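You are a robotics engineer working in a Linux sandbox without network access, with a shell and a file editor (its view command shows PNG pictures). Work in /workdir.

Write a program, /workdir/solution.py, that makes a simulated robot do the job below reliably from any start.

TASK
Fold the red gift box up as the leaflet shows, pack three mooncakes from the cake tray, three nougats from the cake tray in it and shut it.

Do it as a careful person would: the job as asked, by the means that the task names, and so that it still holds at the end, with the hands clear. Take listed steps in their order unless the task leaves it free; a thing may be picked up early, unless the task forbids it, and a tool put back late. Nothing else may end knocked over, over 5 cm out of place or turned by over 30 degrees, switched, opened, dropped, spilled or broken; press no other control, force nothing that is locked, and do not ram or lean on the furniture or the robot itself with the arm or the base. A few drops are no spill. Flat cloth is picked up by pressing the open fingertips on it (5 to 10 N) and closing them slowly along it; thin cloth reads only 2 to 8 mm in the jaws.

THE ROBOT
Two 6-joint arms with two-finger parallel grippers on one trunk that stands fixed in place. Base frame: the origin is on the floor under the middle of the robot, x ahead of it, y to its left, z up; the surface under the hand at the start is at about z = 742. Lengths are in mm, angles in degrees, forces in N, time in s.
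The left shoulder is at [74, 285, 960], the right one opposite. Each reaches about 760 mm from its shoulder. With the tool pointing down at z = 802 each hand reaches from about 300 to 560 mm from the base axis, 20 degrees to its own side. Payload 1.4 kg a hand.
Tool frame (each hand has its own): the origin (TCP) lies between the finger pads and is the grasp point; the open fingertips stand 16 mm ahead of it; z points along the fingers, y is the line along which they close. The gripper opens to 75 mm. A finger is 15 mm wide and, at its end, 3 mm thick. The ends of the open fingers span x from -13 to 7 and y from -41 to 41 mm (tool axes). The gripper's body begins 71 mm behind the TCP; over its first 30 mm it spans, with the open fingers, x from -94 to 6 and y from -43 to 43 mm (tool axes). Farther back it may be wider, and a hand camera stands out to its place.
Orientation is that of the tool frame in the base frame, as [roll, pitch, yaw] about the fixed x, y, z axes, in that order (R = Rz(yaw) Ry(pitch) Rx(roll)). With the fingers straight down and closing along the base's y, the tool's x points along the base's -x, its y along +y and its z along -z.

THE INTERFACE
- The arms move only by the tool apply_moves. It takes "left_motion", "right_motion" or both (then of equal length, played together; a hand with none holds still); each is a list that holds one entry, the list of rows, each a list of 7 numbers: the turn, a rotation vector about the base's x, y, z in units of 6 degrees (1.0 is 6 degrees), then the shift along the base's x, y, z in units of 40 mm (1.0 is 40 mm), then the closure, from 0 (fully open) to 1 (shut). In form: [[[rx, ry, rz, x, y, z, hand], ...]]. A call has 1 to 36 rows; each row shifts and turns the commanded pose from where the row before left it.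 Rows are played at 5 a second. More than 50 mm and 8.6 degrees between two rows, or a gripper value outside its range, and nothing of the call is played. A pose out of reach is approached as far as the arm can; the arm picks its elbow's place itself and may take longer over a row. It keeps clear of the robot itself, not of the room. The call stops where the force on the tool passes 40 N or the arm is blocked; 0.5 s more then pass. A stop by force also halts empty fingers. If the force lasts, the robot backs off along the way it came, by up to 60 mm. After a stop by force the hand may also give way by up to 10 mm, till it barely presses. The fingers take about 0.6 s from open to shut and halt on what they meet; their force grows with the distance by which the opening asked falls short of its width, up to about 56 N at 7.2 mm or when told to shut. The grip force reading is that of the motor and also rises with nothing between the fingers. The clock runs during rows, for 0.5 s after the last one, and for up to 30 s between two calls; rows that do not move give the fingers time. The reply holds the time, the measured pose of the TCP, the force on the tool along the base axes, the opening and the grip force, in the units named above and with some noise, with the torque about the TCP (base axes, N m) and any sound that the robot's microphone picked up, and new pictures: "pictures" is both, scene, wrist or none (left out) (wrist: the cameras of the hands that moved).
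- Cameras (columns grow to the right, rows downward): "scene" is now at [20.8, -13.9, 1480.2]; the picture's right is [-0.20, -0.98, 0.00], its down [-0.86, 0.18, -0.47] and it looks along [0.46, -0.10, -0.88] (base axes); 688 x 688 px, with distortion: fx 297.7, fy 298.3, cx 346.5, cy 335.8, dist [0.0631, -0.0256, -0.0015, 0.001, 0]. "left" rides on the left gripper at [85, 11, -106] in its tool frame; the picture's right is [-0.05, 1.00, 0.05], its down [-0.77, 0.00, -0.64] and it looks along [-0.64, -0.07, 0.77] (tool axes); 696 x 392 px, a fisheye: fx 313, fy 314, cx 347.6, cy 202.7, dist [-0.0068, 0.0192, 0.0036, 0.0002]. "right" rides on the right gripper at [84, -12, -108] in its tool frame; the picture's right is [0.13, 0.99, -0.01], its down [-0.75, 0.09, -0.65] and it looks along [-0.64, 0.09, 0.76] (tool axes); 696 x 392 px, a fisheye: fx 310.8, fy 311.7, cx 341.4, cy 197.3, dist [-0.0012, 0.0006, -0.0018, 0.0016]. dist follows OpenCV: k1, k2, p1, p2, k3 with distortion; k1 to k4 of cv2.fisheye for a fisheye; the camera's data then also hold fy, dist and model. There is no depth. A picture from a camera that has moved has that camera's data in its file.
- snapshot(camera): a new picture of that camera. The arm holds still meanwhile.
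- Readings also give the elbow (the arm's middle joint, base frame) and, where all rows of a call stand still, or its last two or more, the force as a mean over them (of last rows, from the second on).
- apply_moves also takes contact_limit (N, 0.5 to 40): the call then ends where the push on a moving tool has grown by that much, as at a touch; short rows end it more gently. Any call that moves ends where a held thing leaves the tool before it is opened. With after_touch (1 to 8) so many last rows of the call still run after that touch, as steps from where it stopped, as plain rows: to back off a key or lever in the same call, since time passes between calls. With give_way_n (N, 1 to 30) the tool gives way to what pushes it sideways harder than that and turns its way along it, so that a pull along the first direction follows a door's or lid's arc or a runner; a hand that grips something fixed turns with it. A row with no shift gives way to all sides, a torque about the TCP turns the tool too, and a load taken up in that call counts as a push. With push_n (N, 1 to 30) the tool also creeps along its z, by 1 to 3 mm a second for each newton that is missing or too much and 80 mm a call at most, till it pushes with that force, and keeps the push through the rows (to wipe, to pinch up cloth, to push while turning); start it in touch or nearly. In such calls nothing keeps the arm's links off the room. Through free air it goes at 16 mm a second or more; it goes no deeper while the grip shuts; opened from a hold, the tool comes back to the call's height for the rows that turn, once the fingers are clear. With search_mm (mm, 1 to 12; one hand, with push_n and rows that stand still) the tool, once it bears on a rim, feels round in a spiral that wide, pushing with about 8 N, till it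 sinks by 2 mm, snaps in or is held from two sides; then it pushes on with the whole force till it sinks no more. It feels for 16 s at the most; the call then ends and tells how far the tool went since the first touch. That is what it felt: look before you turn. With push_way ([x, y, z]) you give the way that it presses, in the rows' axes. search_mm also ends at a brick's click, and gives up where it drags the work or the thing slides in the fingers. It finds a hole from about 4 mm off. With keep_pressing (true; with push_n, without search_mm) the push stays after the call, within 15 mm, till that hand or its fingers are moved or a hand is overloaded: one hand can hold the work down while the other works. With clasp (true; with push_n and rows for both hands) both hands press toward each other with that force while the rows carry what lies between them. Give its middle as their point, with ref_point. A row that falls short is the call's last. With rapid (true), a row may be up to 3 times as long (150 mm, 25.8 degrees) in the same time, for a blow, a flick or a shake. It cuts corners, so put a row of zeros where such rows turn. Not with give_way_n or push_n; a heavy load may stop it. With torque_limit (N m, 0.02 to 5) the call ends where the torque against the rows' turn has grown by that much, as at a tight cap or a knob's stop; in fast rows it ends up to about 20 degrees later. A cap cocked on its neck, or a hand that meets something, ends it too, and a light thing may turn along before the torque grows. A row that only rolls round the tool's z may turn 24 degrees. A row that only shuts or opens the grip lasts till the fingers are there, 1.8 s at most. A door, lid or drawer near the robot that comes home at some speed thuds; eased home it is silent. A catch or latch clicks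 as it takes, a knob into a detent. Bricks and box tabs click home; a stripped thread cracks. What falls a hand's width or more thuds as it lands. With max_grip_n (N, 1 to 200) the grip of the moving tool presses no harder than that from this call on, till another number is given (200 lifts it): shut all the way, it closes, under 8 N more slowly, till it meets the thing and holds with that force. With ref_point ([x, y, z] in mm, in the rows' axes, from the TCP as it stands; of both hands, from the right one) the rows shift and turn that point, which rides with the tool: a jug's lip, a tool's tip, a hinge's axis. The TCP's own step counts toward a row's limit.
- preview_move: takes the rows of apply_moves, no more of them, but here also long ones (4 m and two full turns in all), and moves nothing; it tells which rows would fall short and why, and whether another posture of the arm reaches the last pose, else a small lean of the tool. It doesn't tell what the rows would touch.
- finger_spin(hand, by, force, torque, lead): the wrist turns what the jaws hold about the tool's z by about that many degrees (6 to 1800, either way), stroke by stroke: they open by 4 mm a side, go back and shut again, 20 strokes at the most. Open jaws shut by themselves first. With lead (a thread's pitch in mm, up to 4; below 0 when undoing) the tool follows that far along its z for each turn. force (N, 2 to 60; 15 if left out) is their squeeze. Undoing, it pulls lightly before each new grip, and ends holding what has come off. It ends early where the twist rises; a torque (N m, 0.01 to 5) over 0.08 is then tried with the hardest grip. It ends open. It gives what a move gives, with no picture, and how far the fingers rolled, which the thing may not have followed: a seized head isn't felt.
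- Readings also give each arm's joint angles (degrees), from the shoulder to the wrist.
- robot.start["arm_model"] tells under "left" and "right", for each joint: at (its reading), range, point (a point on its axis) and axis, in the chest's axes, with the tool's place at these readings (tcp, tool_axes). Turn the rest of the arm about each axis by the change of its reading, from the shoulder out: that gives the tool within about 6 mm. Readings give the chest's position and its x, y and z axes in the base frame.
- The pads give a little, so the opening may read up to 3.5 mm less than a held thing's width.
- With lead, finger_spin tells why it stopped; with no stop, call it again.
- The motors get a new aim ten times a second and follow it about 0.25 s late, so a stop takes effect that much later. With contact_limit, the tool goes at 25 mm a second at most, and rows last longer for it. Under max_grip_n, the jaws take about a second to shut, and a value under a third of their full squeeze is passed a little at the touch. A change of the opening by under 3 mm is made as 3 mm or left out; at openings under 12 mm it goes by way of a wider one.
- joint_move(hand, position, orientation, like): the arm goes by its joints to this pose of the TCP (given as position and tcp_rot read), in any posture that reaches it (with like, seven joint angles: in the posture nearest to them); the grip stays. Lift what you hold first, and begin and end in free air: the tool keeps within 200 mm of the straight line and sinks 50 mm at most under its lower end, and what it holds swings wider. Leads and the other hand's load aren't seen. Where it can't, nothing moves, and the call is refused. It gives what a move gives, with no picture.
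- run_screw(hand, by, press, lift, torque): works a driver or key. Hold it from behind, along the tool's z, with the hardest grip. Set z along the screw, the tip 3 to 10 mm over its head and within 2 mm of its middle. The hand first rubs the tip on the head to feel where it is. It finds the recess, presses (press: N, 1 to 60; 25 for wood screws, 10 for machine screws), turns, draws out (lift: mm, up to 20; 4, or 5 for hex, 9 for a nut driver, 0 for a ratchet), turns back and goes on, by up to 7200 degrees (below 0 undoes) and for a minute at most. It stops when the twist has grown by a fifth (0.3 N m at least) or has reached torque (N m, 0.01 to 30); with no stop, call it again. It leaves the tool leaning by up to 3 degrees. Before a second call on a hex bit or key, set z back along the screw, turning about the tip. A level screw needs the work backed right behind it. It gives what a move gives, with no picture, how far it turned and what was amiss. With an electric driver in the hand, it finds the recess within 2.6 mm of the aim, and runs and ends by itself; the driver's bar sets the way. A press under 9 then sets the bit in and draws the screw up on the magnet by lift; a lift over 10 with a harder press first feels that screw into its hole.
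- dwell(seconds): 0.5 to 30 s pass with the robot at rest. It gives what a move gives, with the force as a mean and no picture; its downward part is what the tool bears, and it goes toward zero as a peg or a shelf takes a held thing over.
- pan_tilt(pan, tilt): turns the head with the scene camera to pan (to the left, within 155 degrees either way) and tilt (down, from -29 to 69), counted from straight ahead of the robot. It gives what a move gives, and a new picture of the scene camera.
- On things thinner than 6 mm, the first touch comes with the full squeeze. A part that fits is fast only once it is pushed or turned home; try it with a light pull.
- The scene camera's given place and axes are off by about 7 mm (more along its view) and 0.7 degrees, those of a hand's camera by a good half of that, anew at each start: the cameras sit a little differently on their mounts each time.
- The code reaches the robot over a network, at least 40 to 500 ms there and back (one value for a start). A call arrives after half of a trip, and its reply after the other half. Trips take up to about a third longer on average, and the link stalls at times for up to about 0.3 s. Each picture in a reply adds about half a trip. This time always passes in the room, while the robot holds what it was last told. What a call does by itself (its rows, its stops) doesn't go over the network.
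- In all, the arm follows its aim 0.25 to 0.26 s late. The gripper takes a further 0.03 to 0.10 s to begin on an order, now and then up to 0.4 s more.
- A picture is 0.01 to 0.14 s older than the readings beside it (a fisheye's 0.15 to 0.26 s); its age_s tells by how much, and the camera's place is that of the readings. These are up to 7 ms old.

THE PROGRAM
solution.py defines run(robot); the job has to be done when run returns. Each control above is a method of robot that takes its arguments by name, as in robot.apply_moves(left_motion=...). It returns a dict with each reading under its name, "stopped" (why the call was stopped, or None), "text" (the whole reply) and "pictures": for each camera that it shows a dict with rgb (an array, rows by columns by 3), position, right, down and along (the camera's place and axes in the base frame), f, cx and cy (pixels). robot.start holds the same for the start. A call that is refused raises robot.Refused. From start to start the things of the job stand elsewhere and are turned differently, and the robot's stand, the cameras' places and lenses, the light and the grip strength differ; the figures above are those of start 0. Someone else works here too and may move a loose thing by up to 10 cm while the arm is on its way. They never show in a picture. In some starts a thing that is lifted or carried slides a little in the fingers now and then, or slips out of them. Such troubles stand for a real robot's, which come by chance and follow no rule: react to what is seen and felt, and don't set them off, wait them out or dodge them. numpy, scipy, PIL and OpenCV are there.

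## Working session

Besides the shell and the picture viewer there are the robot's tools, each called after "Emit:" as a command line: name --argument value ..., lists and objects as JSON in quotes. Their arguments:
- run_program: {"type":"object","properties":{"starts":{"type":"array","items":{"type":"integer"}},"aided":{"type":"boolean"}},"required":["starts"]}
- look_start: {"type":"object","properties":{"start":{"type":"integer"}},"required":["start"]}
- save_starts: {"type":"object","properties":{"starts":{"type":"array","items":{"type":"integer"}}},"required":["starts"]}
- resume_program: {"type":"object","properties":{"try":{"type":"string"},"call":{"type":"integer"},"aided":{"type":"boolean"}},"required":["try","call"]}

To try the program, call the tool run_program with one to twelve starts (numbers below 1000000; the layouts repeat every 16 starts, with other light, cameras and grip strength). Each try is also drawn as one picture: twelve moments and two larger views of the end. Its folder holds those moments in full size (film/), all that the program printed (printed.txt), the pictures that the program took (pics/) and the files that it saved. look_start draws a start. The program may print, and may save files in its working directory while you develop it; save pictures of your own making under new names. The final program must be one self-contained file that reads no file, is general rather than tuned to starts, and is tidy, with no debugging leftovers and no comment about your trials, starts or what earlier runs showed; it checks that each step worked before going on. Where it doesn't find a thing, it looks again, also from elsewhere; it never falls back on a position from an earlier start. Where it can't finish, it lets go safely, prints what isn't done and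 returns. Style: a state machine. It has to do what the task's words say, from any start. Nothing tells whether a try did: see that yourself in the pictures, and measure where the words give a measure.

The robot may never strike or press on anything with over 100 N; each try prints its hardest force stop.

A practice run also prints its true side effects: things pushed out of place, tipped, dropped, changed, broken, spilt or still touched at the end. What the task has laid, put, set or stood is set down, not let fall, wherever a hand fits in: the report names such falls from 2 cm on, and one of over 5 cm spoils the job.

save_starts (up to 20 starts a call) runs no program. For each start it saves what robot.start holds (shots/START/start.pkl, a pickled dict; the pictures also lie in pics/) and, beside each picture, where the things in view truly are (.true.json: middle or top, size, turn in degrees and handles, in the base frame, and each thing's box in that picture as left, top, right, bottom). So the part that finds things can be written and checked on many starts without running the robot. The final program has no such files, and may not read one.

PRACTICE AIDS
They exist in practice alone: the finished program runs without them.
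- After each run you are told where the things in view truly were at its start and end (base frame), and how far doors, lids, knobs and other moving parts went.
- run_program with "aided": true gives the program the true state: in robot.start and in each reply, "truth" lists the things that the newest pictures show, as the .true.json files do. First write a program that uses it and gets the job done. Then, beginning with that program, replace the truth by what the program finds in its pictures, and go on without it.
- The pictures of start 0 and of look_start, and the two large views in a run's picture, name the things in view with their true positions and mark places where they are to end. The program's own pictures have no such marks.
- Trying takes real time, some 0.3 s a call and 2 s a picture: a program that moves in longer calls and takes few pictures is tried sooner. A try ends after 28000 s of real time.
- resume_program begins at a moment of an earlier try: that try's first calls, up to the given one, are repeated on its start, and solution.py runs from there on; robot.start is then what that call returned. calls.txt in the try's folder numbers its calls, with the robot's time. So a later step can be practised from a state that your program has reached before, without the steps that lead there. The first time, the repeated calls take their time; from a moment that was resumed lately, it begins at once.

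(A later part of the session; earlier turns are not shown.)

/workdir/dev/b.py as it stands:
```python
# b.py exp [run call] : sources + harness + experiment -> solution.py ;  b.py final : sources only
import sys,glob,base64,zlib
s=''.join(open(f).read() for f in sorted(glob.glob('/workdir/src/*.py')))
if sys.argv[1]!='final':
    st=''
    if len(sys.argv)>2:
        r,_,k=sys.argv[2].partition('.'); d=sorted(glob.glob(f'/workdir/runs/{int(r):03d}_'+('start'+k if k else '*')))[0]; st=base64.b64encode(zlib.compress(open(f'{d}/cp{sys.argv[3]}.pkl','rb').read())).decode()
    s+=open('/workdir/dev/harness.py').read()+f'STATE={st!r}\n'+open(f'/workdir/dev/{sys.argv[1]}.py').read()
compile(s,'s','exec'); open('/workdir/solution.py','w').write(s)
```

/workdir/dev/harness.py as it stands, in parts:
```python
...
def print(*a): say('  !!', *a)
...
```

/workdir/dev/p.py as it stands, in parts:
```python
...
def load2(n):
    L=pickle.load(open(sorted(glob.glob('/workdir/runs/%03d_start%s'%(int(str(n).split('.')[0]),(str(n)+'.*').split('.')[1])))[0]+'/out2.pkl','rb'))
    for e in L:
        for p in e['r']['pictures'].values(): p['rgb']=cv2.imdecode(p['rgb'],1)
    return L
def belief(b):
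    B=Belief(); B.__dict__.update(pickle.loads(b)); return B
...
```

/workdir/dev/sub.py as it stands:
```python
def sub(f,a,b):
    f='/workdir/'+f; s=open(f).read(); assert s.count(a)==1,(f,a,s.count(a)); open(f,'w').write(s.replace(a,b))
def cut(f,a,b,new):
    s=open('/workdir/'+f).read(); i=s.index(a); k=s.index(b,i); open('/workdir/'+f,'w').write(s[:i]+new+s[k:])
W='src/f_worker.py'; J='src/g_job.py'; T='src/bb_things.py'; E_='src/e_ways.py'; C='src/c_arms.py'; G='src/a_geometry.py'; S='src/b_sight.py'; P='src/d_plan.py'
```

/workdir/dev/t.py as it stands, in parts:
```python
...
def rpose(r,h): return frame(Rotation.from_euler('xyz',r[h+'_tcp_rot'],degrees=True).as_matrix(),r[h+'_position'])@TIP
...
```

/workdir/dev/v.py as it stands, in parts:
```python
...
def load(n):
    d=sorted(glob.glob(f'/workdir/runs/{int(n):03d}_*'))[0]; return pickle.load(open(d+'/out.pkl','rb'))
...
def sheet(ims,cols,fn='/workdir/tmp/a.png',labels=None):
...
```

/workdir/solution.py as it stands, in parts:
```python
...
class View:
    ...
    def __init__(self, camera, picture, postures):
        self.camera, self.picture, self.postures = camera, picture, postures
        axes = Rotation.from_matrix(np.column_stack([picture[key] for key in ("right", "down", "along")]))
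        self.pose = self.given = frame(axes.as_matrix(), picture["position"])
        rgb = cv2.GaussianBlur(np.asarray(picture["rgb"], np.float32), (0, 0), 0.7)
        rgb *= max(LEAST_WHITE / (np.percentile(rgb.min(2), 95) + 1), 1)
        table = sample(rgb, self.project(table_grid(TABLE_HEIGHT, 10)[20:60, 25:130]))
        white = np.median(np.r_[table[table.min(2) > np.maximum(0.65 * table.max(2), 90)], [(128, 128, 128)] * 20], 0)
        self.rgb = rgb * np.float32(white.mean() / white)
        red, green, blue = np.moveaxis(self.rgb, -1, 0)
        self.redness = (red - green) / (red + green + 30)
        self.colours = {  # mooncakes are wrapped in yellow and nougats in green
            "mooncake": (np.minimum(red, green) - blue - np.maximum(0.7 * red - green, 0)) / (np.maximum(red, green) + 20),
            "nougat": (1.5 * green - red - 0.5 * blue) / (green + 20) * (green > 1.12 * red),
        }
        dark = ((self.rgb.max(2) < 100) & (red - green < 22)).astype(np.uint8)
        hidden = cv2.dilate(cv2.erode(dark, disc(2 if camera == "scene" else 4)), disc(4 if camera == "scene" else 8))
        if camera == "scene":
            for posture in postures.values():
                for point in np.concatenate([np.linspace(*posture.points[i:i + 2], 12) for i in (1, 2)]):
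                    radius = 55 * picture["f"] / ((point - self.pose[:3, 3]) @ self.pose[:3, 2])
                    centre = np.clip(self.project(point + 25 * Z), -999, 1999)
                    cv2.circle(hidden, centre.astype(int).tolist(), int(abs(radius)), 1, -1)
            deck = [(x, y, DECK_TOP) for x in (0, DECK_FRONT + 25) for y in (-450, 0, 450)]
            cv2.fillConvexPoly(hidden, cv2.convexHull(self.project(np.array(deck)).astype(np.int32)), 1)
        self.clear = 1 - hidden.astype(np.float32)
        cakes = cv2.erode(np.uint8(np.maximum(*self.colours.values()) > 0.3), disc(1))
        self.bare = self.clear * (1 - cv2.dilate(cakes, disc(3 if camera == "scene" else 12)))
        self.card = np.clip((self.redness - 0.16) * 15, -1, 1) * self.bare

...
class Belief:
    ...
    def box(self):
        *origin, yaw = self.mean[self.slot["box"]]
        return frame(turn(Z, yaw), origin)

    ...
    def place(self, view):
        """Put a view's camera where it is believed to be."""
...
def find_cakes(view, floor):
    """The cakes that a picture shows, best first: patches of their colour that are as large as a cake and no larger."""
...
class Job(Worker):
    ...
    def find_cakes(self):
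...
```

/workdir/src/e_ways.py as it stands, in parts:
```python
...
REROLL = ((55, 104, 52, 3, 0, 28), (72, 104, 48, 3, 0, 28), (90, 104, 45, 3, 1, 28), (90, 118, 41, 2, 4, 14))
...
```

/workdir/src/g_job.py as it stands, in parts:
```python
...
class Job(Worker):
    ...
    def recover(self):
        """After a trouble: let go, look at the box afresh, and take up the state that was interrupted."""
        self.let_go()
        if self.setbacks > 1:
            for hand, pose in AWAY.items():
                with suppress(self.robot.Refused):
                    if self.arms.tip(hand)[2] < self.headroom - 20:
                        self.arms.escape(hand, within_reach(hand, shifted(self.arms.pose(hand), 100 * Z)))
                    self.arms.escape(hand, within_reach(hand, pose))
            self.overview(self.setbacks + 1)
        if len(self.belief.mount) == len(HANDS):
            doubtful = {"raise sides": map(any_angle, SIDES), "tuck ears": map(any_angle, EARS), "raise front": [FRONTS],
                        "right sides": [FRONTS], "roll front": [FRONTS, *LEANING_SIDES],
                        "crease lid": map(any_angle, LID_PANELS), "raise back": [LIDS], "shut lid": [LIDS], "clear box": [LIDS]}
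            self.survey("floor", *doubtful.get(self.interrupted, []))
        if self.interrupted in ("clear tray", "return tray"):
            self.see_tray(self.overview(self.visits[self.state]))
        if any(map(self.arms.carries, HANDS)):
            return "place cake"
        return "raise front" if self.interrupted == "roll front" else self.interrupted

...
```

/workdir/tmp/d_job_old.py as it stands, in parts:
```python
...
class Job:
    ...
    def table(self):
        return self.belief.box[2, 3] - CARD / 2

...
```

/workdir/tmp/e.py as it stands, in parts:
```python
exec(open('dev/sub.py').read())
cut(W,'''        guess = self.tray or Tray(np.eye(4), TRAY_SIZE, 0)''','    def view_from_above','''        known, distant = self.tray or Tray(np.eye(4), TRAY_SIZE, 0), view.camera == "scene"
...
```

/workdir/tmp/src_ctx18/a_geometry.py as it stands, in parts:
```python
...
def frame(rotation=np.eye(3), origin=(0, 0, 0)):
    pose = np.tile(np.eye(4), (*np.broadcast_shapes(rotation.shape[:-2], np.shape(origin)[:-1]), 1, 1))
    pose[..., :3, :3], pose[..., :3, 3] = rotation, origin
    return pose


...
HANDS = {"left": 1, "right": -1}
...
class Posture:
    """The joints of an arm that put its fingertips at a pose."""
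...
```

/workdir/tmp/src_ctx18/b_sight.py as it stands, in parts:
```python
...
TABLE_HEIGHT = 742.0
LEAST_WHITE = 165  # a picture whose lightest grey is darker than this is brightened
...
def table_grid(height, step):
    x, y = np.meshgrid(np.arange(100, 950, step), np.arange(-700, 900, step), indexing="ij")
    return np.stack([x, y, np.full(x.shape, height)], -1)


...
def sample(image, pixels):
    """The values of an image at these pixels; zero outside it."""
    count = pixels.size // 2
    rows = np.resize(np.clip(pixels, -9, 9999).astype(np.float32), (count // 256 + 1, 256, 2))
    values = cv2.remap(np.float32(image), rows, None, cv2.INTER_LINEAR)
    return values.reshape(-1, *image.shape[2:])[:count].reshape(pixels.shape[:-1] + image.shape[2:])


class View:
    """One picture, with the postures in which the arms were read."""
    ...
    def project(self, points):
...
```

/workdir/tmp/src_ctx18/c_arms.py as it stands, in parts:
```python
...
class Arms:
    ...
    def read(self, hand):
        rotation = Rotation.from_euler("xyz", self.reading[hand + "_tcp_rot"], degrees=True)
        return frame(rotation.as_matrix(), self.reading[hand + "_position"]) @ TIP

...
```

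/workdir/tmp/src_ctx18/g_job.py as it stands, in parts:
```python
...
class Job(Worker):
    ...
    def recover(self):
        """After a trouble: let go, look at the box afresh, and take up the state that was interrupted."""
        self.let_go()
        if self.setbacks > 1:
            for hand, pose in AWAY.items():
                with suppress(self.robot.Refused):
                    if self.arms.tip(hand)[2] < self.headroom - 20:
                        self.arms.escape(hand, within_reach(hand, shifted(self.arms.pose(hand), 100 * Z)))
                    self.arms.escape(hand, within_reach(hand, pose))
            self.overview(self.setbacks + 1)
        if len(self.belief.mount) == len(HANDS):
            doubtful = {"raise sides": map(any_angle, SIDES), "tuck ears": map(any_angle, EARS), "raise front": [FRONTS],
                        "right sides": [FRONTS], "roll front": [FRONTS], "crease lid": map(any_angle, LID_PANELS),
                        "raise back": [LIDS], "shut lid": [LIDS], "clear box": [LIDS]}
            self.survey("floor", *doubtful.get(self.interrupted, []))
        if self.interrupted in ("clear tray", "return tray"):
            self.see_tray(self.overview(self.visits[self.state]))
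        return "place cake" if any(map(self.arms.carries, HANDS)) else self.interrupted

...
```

```bash
cd /workdir && cat > tmp/ed.py <<'E'
exec(open('dev/sub.py').read())
sub(J,'''        return "place cake" if any(map(self.arms.carries, HANDS)) else self.interrupted''','''        if any(map(self.arms.carries, HANDS)):
            return "place cake"
        return "raise front" if self.interrupted == "roll front" else self.interrupted''')
E
python tmp/ed.py
python dev/b.py final; grep "^==\|cake\|tray\|DARK" runs/111_start223/log.txt | awk '/raise back/{p=1} p||/DARK/' | cut -c1-130 | head -50; cat dev/t.py dev/expo.py dev/p.py
```

```text
DARK right
== raise back @641 t=1600 cpu=145
   tray (434,-353,-4)(203,267) 0.55 e(-11,-7) mmmnnn
== find cakes @644 t=1613 cpu=151
   cake n (0,3,0) 44 0.67 e(-10,-3,-0)
== take cake @657 t=1644 cpu=152
   cake n (3,1,0) 45 0.51 e(-7,-2,-3)
   cake n (1,-1,0) 45 0.57 e(-7,-2,0)
== place cake @663 t=1655 cpu=152
== take cake @665 t=1659 cpu=153
   cake m (-20,-16,0) 52 0.99 e(-119,402,-34)
== settle cake @700 t=1717 cpu=153
   cake n (-4,-4,0) 45 0.70 e(-12,-7,-1)
== take cake @713 t=1745 cpu=155
   cake n (2,-1,0) 46 0.55 e(-8,-4,-13)
   cake n (6,-3,0) 45 0.43 e(-1,-6,1)
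== place cake @719 t=1759 cpu=156
   cake n (-0,3,0) 45 0.74 e(-13,-2,-0)
== take cake @734 t=1788 cpu=156
   cake n (1,-1,0) 45 0.59 e(-10,-4,-17)
   cake n (4,-1,0) 46 0.55 e(-5,-2,-4)
== place cake @740 t=1802 cpu=156
   tray (433,-344,-4)(203,267) 0.66 e(-12,2) mmm
== find cakes @743 t=1812 cpu=162
== take cake @745 t=1822 cpu=163
   cake m (-20,2,0) 52 1.00 e(-135,327,-44)
== settle cake @780 t=1878 cpu=163
== take cake @782 t=1881 cpu=167
   cake m (20,-19,0) 52 1.07 e(98,242,24)
== settle cake @817 t=1940 cpu=167
== take cake @819 t=1945 cpu=170
   cake m (-18,-16,0) 52 0.99 e(-113,411,-37)
== settle cake @854 t=2003 cpu=171
== take cake @856 t=2008 cpu=176
   cake m (9,-17,0) 52 1.03 e(-25,133,-41)
== settle cake @880 t=2056 cpu=176
== take cake @882 t=2061 cpu=179
   cake m (4,17,0) 52 1.01 e(-87,481,-27)
== settle cake @917 t=2120 cpu=179
== take cake @919 t=2126 cpu=184
   tray (437,-353,-4)(203,267) 0.77 e(-8,-7) mmm
== find cakes @922 t=2142 cpu=189
== take cake @924 t=2152 cpu=190
   cake m (-20,10,0) 52 0.98 e(-115,367,40)
== settle cake @959 t=2206 cpu=190
== take cake @961 t=2210 cpu=193
   cake m (-12,-2,0) 42 -0.25 e(48,454,7)
  !! settle cake: the hands have no room for this
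== settle cake @963 t=2217 cpu=193
== recover @970 t=2229 cpu=194
# dev helpers on top of the sources
import sys,glob,pickle; sys.path.insert(0,'/workdir/dev')
for f in sorted(glob.glob('/workdir/src/*.py')): exec(compile(open(f).read(),f,'exec'))
from v import load,sheet
np.set_printoptions(precision=1,suppress=True,linewidth=170)
def rpose(r,h): return frame(Rotation.from_euler('xyz',r[h+'_tcp_rot'],degrees=True).as_matrix(),r[h+'_position'])@TIP
def views_of(r): 
    P={h:Posture(h,rpose(r,h)) for h in HANDS}
    return [View(c,p,P) for c,p in (r.get('pictures') or {}).items()]
def overlay(B,v,sc=1,place=False):
    if place: B.place(v)
    im=np.array(v.picture['rgb']); e=v.edges(B.poses()); px=e[2]
    if v.camera=='scene':
        u=v.project(apply(B.box,(0,60,0))); w=int(v.picture['f']*.5); h=int(w*392/696); k=348/w
        im=cv2.resize(cv2.getRectSubPix(im,(2*w,2*h),tuple(u)),(696,392),interpolation=cv2.INTER_CUBIC); px=(px-u)*k+(347.5,195.5)
    else: im=im[::-1,::-1].copy(); px=(695,391)-px
    im=cv2.resize(im,None,fx=sc,fy=sc,interpolation=cv2.INTER_AREA if sc<1 else cv2.INTER_CUBIC)
    for q in (px+.5)*sc-.5: cv2.circle(im,(q*16).astype(int).tolist(),10,(0,255,255),-1,cv2.LINE_AA,4)
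    return im
# exposure, cast, grain of every start picture at hand
exec(open('/workdir/dev/t.py').read())
import json,os,re
from PIL import Image
def pics():
    seen={}
    for d in sorted(glob.glob('runs/*_start*'))+sorted(glob.glob('shots/*')):
        s=int(re.findall(r'\d+',d)[-1])
        if s not in seen and os.path.exists(d+'/pics/000_left.png'): seen[s]=d
    for s,d in sorted(seen.items()):
        for c in ('scene','left','right'):
            p=json.load(open(f'{d}/pics/000_{c}.json')); p['rgb']=np.array(Image.open(f'{d}/pics/000_{c}.png').convert('RGB')); yield s,c,p,d
if __name__=='__main__':
    R=[]
    for s,c,p,d in pics():
        v=View(c,p,{}); rgb=cv2.GaussianBlur(np.float32(p['rgb']),(0,0),.7)
        px=v.project(table_grid(TABLE_HEIGHT,10)[22:55,40:120]); t=sample(rgb,px); m=t.min(2)>np.maximum(.62*t.max(2),5)
        ref=np.percentile(t[m].mean(1),75); m&=t.mean(2)>.65*ref; w=np.median(t[m],0)
        g=np.float32(p['rgb']).mean(2); n=np.median(sample(abs(g-cv2.GaussianBlur(g,(0,0),1.5)),px.round())[m])
        R.append((s,c,w.mean(),w[0]/w[1],w[2]/w[1],n,100*n/w.mean(),(p['rgb'].min(2)>250).mean(),d))
    pickle.dump(R,open('tmp/expo.pkl','wb'))
    print(len(R))
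    for k,name in zip(range(2,8),'table r/g b/g grain grain% clipped'.split()):
        S=sorted(R,key=lambda r:r[k]); print(name,np.percentile([r[k] for r in R],[5,50,95]).round(2).tolist(),' '.join('%d%s=%.3g'%(r[0],r[1][0],r[k]) for r in S[:6]+S[-6:]))
# p.py run call[-call][:cams] ... [-s scale] [-o overlay] [-z zoom on tips]
exec(open('/workdir/dev/t.py').read())
def load2(n):
    L=pickle.load(open(sorted(glob.glob('/workdir/runs/%03d_start%s'%(int(str(n).split('.')[0]),(str(n)+'.*').split('.')[1])))[0]+'/out2.pkl','rb'))
    for e in L:
        for p in e['r']['pictures'].values(): p['rgb']=cv2.imdecode(p['rgb'],1)
    return L
def belief(b):
    B=Belief(); B.__dict__.update(pickle.loads(b)); return B
if __name__=='__main__' and len(sys.argv)>2:
    a=sys.argv[1:]; sc=.7; ov='-o' in a; zo='-z' in a; a=[x for x in a if x not in('-o','-z')]
    if '-s' in a: k=a.index('-s'); sc=float(a[k+1]); a=a[:k]
    L=load2(a[0]); ims=[];lab=[]
    for s in a[1:]:
        i,_,c=s.partition(':'); lo,_,hi=i.partition('-'); lo=int(lo); hi=int(hi or lo)
        for k,e in enumerate(L):
            if lo<=e['n']<=hi:
                F=[x['fits'][-1][1] for x in L[k:]+L[k::-1] if 'fits' in x]
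                for v in views_of(e['r']):
                    if c and v.camera[0] not in c: continue
                    if ov: im=overlay(belief(F[0]),v,sc,True)
                    else:
                        im=v.picture['rgb']
                        if v.camera=='scene':
                            t=e['T'].get('red gift box'); u=v.project(np.array(t['centre'] if t else [400,100,742])+[20,60,20]); w=int(v.picture['f']*.5); im=cv2.resize(cv2.getRectSubPix(im,(2*w,2*int(w*392/696)),tuple(u)),(696,392),interpolation=cv2.INTER_CUBIC)
                        elif zo: im=cv2.resize(cv2.getRectSubPix(im,(174,98),tuple(v.project(v.postures[v.camera].pose[:3,3])))[::-1,::-1],(696,392),interpolation=cv2.INTER_CUBIC)
                        else: im=im[::-1,::-1]
                        im=cv2.resize(im,None,fx=sc,fy=sc,interpolation=cv2.INTER_AREA if sc<1 else cv2.INTER_CUBIC)
                    ims.append(im); lab.append('%d %s'%(e['n'],v.camera[0]))
    sheet(ims,min(len(ims),max(1,int(2.1/sc))),labels=lab)
```

```bash
cd /workdir && export OMP_NUM_THREADS=1 && python - <<'E'
import pickle,numpy as np,sys
R=pickle.load(open('tmp/expo.pkl','rb'))
q=sorted((min(r[3],r[4],1)/max(r[3],r[4],1),r[0],r[1],round(float(r[2])),round(float(r[3]),2),round(float(r[4]),2)) for r in R); print(len(q),[(round(float(a[0]),2),*a[1:]) for a in q[:8]])
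sys.argv=['x']; exec(open('dev/p.py').read())
L=load2('111.223'); ims=[];lab=[]
for e in L:
    if e['n'] in (665,745,782):
        r=e['r']; p=r['pictures']['right']; P={h:Posture(h,rpose(r,h)) for h in HANDS}
        rgb=np.asarray(p['rgb'])/255.; d=(rgb**1.35*(135,116,102)+np.random.default_rng(0).normal(0,2.2,rgb.shape)).clip(0,255).astype(np.uint8)
        for im in (p['rgb'],d):
            v=View('right',dict(p,rgb=im),P)
            t=sample(np.float32(im),v.project(table_grid(TABLE_HEIGHT,10)[20:60,25:130])).reshape(-1,3); t=t[t.min(1)>np.percentile(t.min(1),80)]
            print(e['n'],np.median(t,0),'%.2f'%(np.median(t,0).min()/np.median(t,0).max()))
            if im is not d: ims.append(im); lab.append('%d raw'%e['n'])
        ims+= [v.rgb.clip(0,255).astype(np.uint8), np.dstack([np.uint8(v.colours['mooncake']>.17)*255]*3)]; lab+=['darkened, balanced','yellow']
sheet([cv2.resize(i,None,fx=.6,fy=.6,interpolation=cv2.INTER_AREA) for i in ims],3,labels=lab)
E
```

```text
384 [(0.73, 223, 'left', 82, 1.19, 0.86), (0.78, 1011, 'left', 153, 1.13, 0.88), (0.82, 30, 'left', 176, 0.87, 1.07), (0.82, 1013, 'right', 220, 0.89, 1.08), (0.82, 9, 'left', 163, 1.13, 0.93), (0.84, 81, 'left', 149, 1.1, 0.92), (0.84, 56, 'right', 193, 1.08, 0.91), (0.85, 24, 'scene', 154, 1.13, 0.96)]
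665 [176.6 169.5 150.4] 0.85
665 [81.1 65.9 48.9] 0.60
745 [176.2 169.  150.3] 0.85
745 [81.6 66.3 49.7] 0.61
782 [172.  164.7 146. ] 0.85
782 [78.8 63.7 47.8] 0.61
```

```bash
cd /workdir && export OMP_NUM_THREADS=1 && cat > dev/wb.py <<'E'
exec(open('/workdir/dev/t.py').read())
import json,random
from PIL import Image
fs=sorted(glob.glob('runs/10[78]_start*/pics/*.png')+glob.glob('runs/111_start*/pics/*.png')); random.seed(1); random.shuffle(fs)
R=[]
for f in fs[:1500]:
    try: p=json.load(open(f[:-4]+'.json'))
    except Exception: continue
    p['rgb']=np.array(Image.open(f).convert('RGB')); c=f[:-4].split('_')[-1]
    v=View.__new__(View); v.picture=p; v.pose=frame(np.column_stack([p[k] for k in ('right','down','along')]),p['position'])
    rgb=cv2.GaussianBlur(np.float32(p['rgb']),(0,0),.7); rgb*=max(LEAST_WHITE/(np.percentile(rgb.min(2),95)+1),1)
    t=sample(rgb,v.project(table_grid(TABLE_HEIGHT,10)[20:60,25:130]))
    w=[np.median(np.r_[t[t.min(2)>np.maximum(k*t.max(2),90)],[(128,128,128)]*20],0) for k in (.65,.52)]
    g=[x.mean()/x for x in w]; R.append((abs(g[0]/g[1]-1).max(),f))
R.sort(); print(len(R),np.percentile([r[0]*100 for r in R],[50,90,99]),[(round(float(a),3),f[5:]) for a,f in R[-5:]])
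E
python dev/wb.py
```

```text
1500 [0.  0.1 0.5] [(0.011, '111_start223/pics/043_left.png'), (0.011, '111_start210/pics/024_scene.png'), (0.013, '107_start202/pics/369_left.png'), (0.018, '111_start143/pics/103_right.png'), (0.019, '108_start217/pics/031_right.png')]
```

```bash
cd /workdir && export OMP_NUM_THREADS=1 && cat > tmp/fc.py <<'E'
import sys; sys.argv=['x']; exec(open('dev/p.py').read())
for e in load2('111.223'):
    if e['n'] in (665,745,782,819):
        r=e['r']; p=r['pictures']['right']; P={h:Posture(h,rpose(r,h)) for h in HANDS}; B=belief(e['B'])
        rgb=np.asarray(p['rgb'])/255.; d=(rgb**1.35*(135,116,102)+np.random.default_rng(0).normal(0,2.2,rgb.shape)).clip(0,255).astype(np.uint8)
        print(e['n'],[''.join(sorted(c.kind[0] for c in find_cakes(B.place(View('right',dict(p,rgb=im),P)),B.box[2,3]+2.5))) for im in (p['rgb'],d)])
E
echo before; python tmp/fc.py; python - <<'E'
exec(open('dev/sub.py').read())
sub(S,'np.maximum(0.65 * table.max(2), 90)','np.maximum(0.52 * table.max(2), 90)')
E
echo after; python tmp/fc.py; python dev/b.py full && (python dev/fake.py 17 | tail -1 & python dev/fake.py 24 | tail -1; wait); python dev/b.py final; python - <<'E'
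import ast,re,collections
s=open('/workdir/solution.py').read(); t=ast.parse(s)
names=[n.name for n in ast.walk(t) if isinstance(n,(ast.FunctionDef,ast.ClassDef))]+[x.id for n in t.body if isinstance(n,ast.Assign) for g in n.targets for x in ast.walk(g) if isinstance(x,ast.Name)]+[a.asname or a.name for n in t.body if isinstance(n,(ast.Import,ast.ImportFrom)) for a in n.names]
print('unused',[n for n in names if len(re.findall(r'\b'+n+r'\b',s))<2],'longest',max(map(len,s.split('\n'))),'lines',s.count('\n'),'open(' in s)
E
diff tmp/final_v1.py solution.py | grep -c '^[<>]'; cp solution.py tmp/final_v2.py; sed -n 1,22p solution.py
```

```text
before
665 ['mmmn', 'mmn']
745 ['mmm', 'mmmmm']
782 ['mmmmmnn', 'mmmmmmmmmmmmmmmmmmmnn']
819 ['n', 'mmmmmmmmmmmn']
after
665 ['mmmn', 'mmmn']
745 ['mmm', 'mmm']
782 ['mmmmmnn', 'mmmmmmmmnn']
819 ['n', 'nn']
17 cpu 79 |fb|ft|ct|rs slide (360,30,19)|rs slide (420,0,19)|te|te|te|te|rf slide (380,-60,19)|rf slide (380,-60,-15)|cl slide (420,60,15)|cl|cl slide (400,30,-15)|rb|fc......|sl|cb|cb|rt|rt|cl END done|e
24 cpu 107 |fb|ft|ct slide (380,60,5)|rs|rs|te|te|te|te|rf|rf slide (440,-30,15)|cl|cl|cl slide (380,30,0)|rb|fc......|sl|cb|cb|rt|rt|cl END done|e
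unused ['run'] longest 130 lines 2203 False
91
"""Fold a flat gift box as its leaflet shows, pack the cakes in it and shut it.

Lengths are in mm, angles in degrees and forces in N. Poses are 4 x 4 matrices;
the pose of a hand is that of the point midway between its fingertips.
Most of the geometry also takes stacks of poses, points or angles.
"""
import re
from collections import Counter, namedtuple
from contextlib import suppress
from functools import partial, reduce
from itertools import combinations, product

import cv2
import numpy as np
from scipy.optimize import least_squares
from scipy.spatial.distance import cdist
from scipy.spatial.transform import Rotation


class Trouble(Exception):
    """A step did not go as planned."""
```

```bash
cd /workdir && export OMP_NUM_THREADS=1 && cat > tmp/fc2.py <<'E'
import sys; sys.argv=['x']; exec(open('dev/p.py').read()); ims=[]
for e in load2('111.223'):
    if e['n'] in (782,):
        r=e['r']; p=r['pictures']['right']; P={h:Posture(h,rpose(r,h)) for h in HANDS}; B=belief(e['B'])
        rgb=np.asarray(p['rgb'])/255.; d=(rgb**1.35*(135,116,102)+np.random.default_rng(0).normal(0,2.2,rgb.shape)).clip(0,255).astype(np.uint8)
        print('box',B.box[:2,3],'tray',e['T']['cake tray']['centre'] if 'cake tray' in e['T'] else None)
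        for im in (p['rgb'],d):
            v=B.place(View('right',dict(p,rgb=im),P)); o=v.rgb.clip(0,255).astype(np.uint8).copy()
            for c in find_cakes(v,B.box[2,3]+2.5):
                print(c.kind[0],c.foot[:2].round(),'%.0f %.2f'%(c.size,c.match),end='; '); cv2.circle(o,v.project(c.foot+15*Z).astype(int).tolist(),6,(0,0,255),2)
            print(); ims.append(o)
sheet(ims,2,labels=['raw','dark'])
E
python tmp/fc2.py
```

```text
box [420.   -0.9] tray [445.0, -346.0, 738.0]
m [ 463. -356.] 47 0.91; m [ 497. -275.] 47 0.90; m [ 381. -256.] 52 0.87; n [427. -29.] 54 0.78; n [376. -19.] 54 0.59; m [127. 472.] 54 0.48; m [122. 555.] 54 0.37; 
m [ 463. -356.] 47 0.91; m [ 497. -274.] 47 0.90; m [ 384. -258.] 49 0.84; n [428. -28.] 54 0.78; m [126. 487.] 54 0.59; n [376. -19.] 54 0.59; m [333. 433.] 53 0.49; m [245. 444.] 54 0.39; m [130. 450.] 54 0.37; m [133. 547.] 54 0.35; 
```

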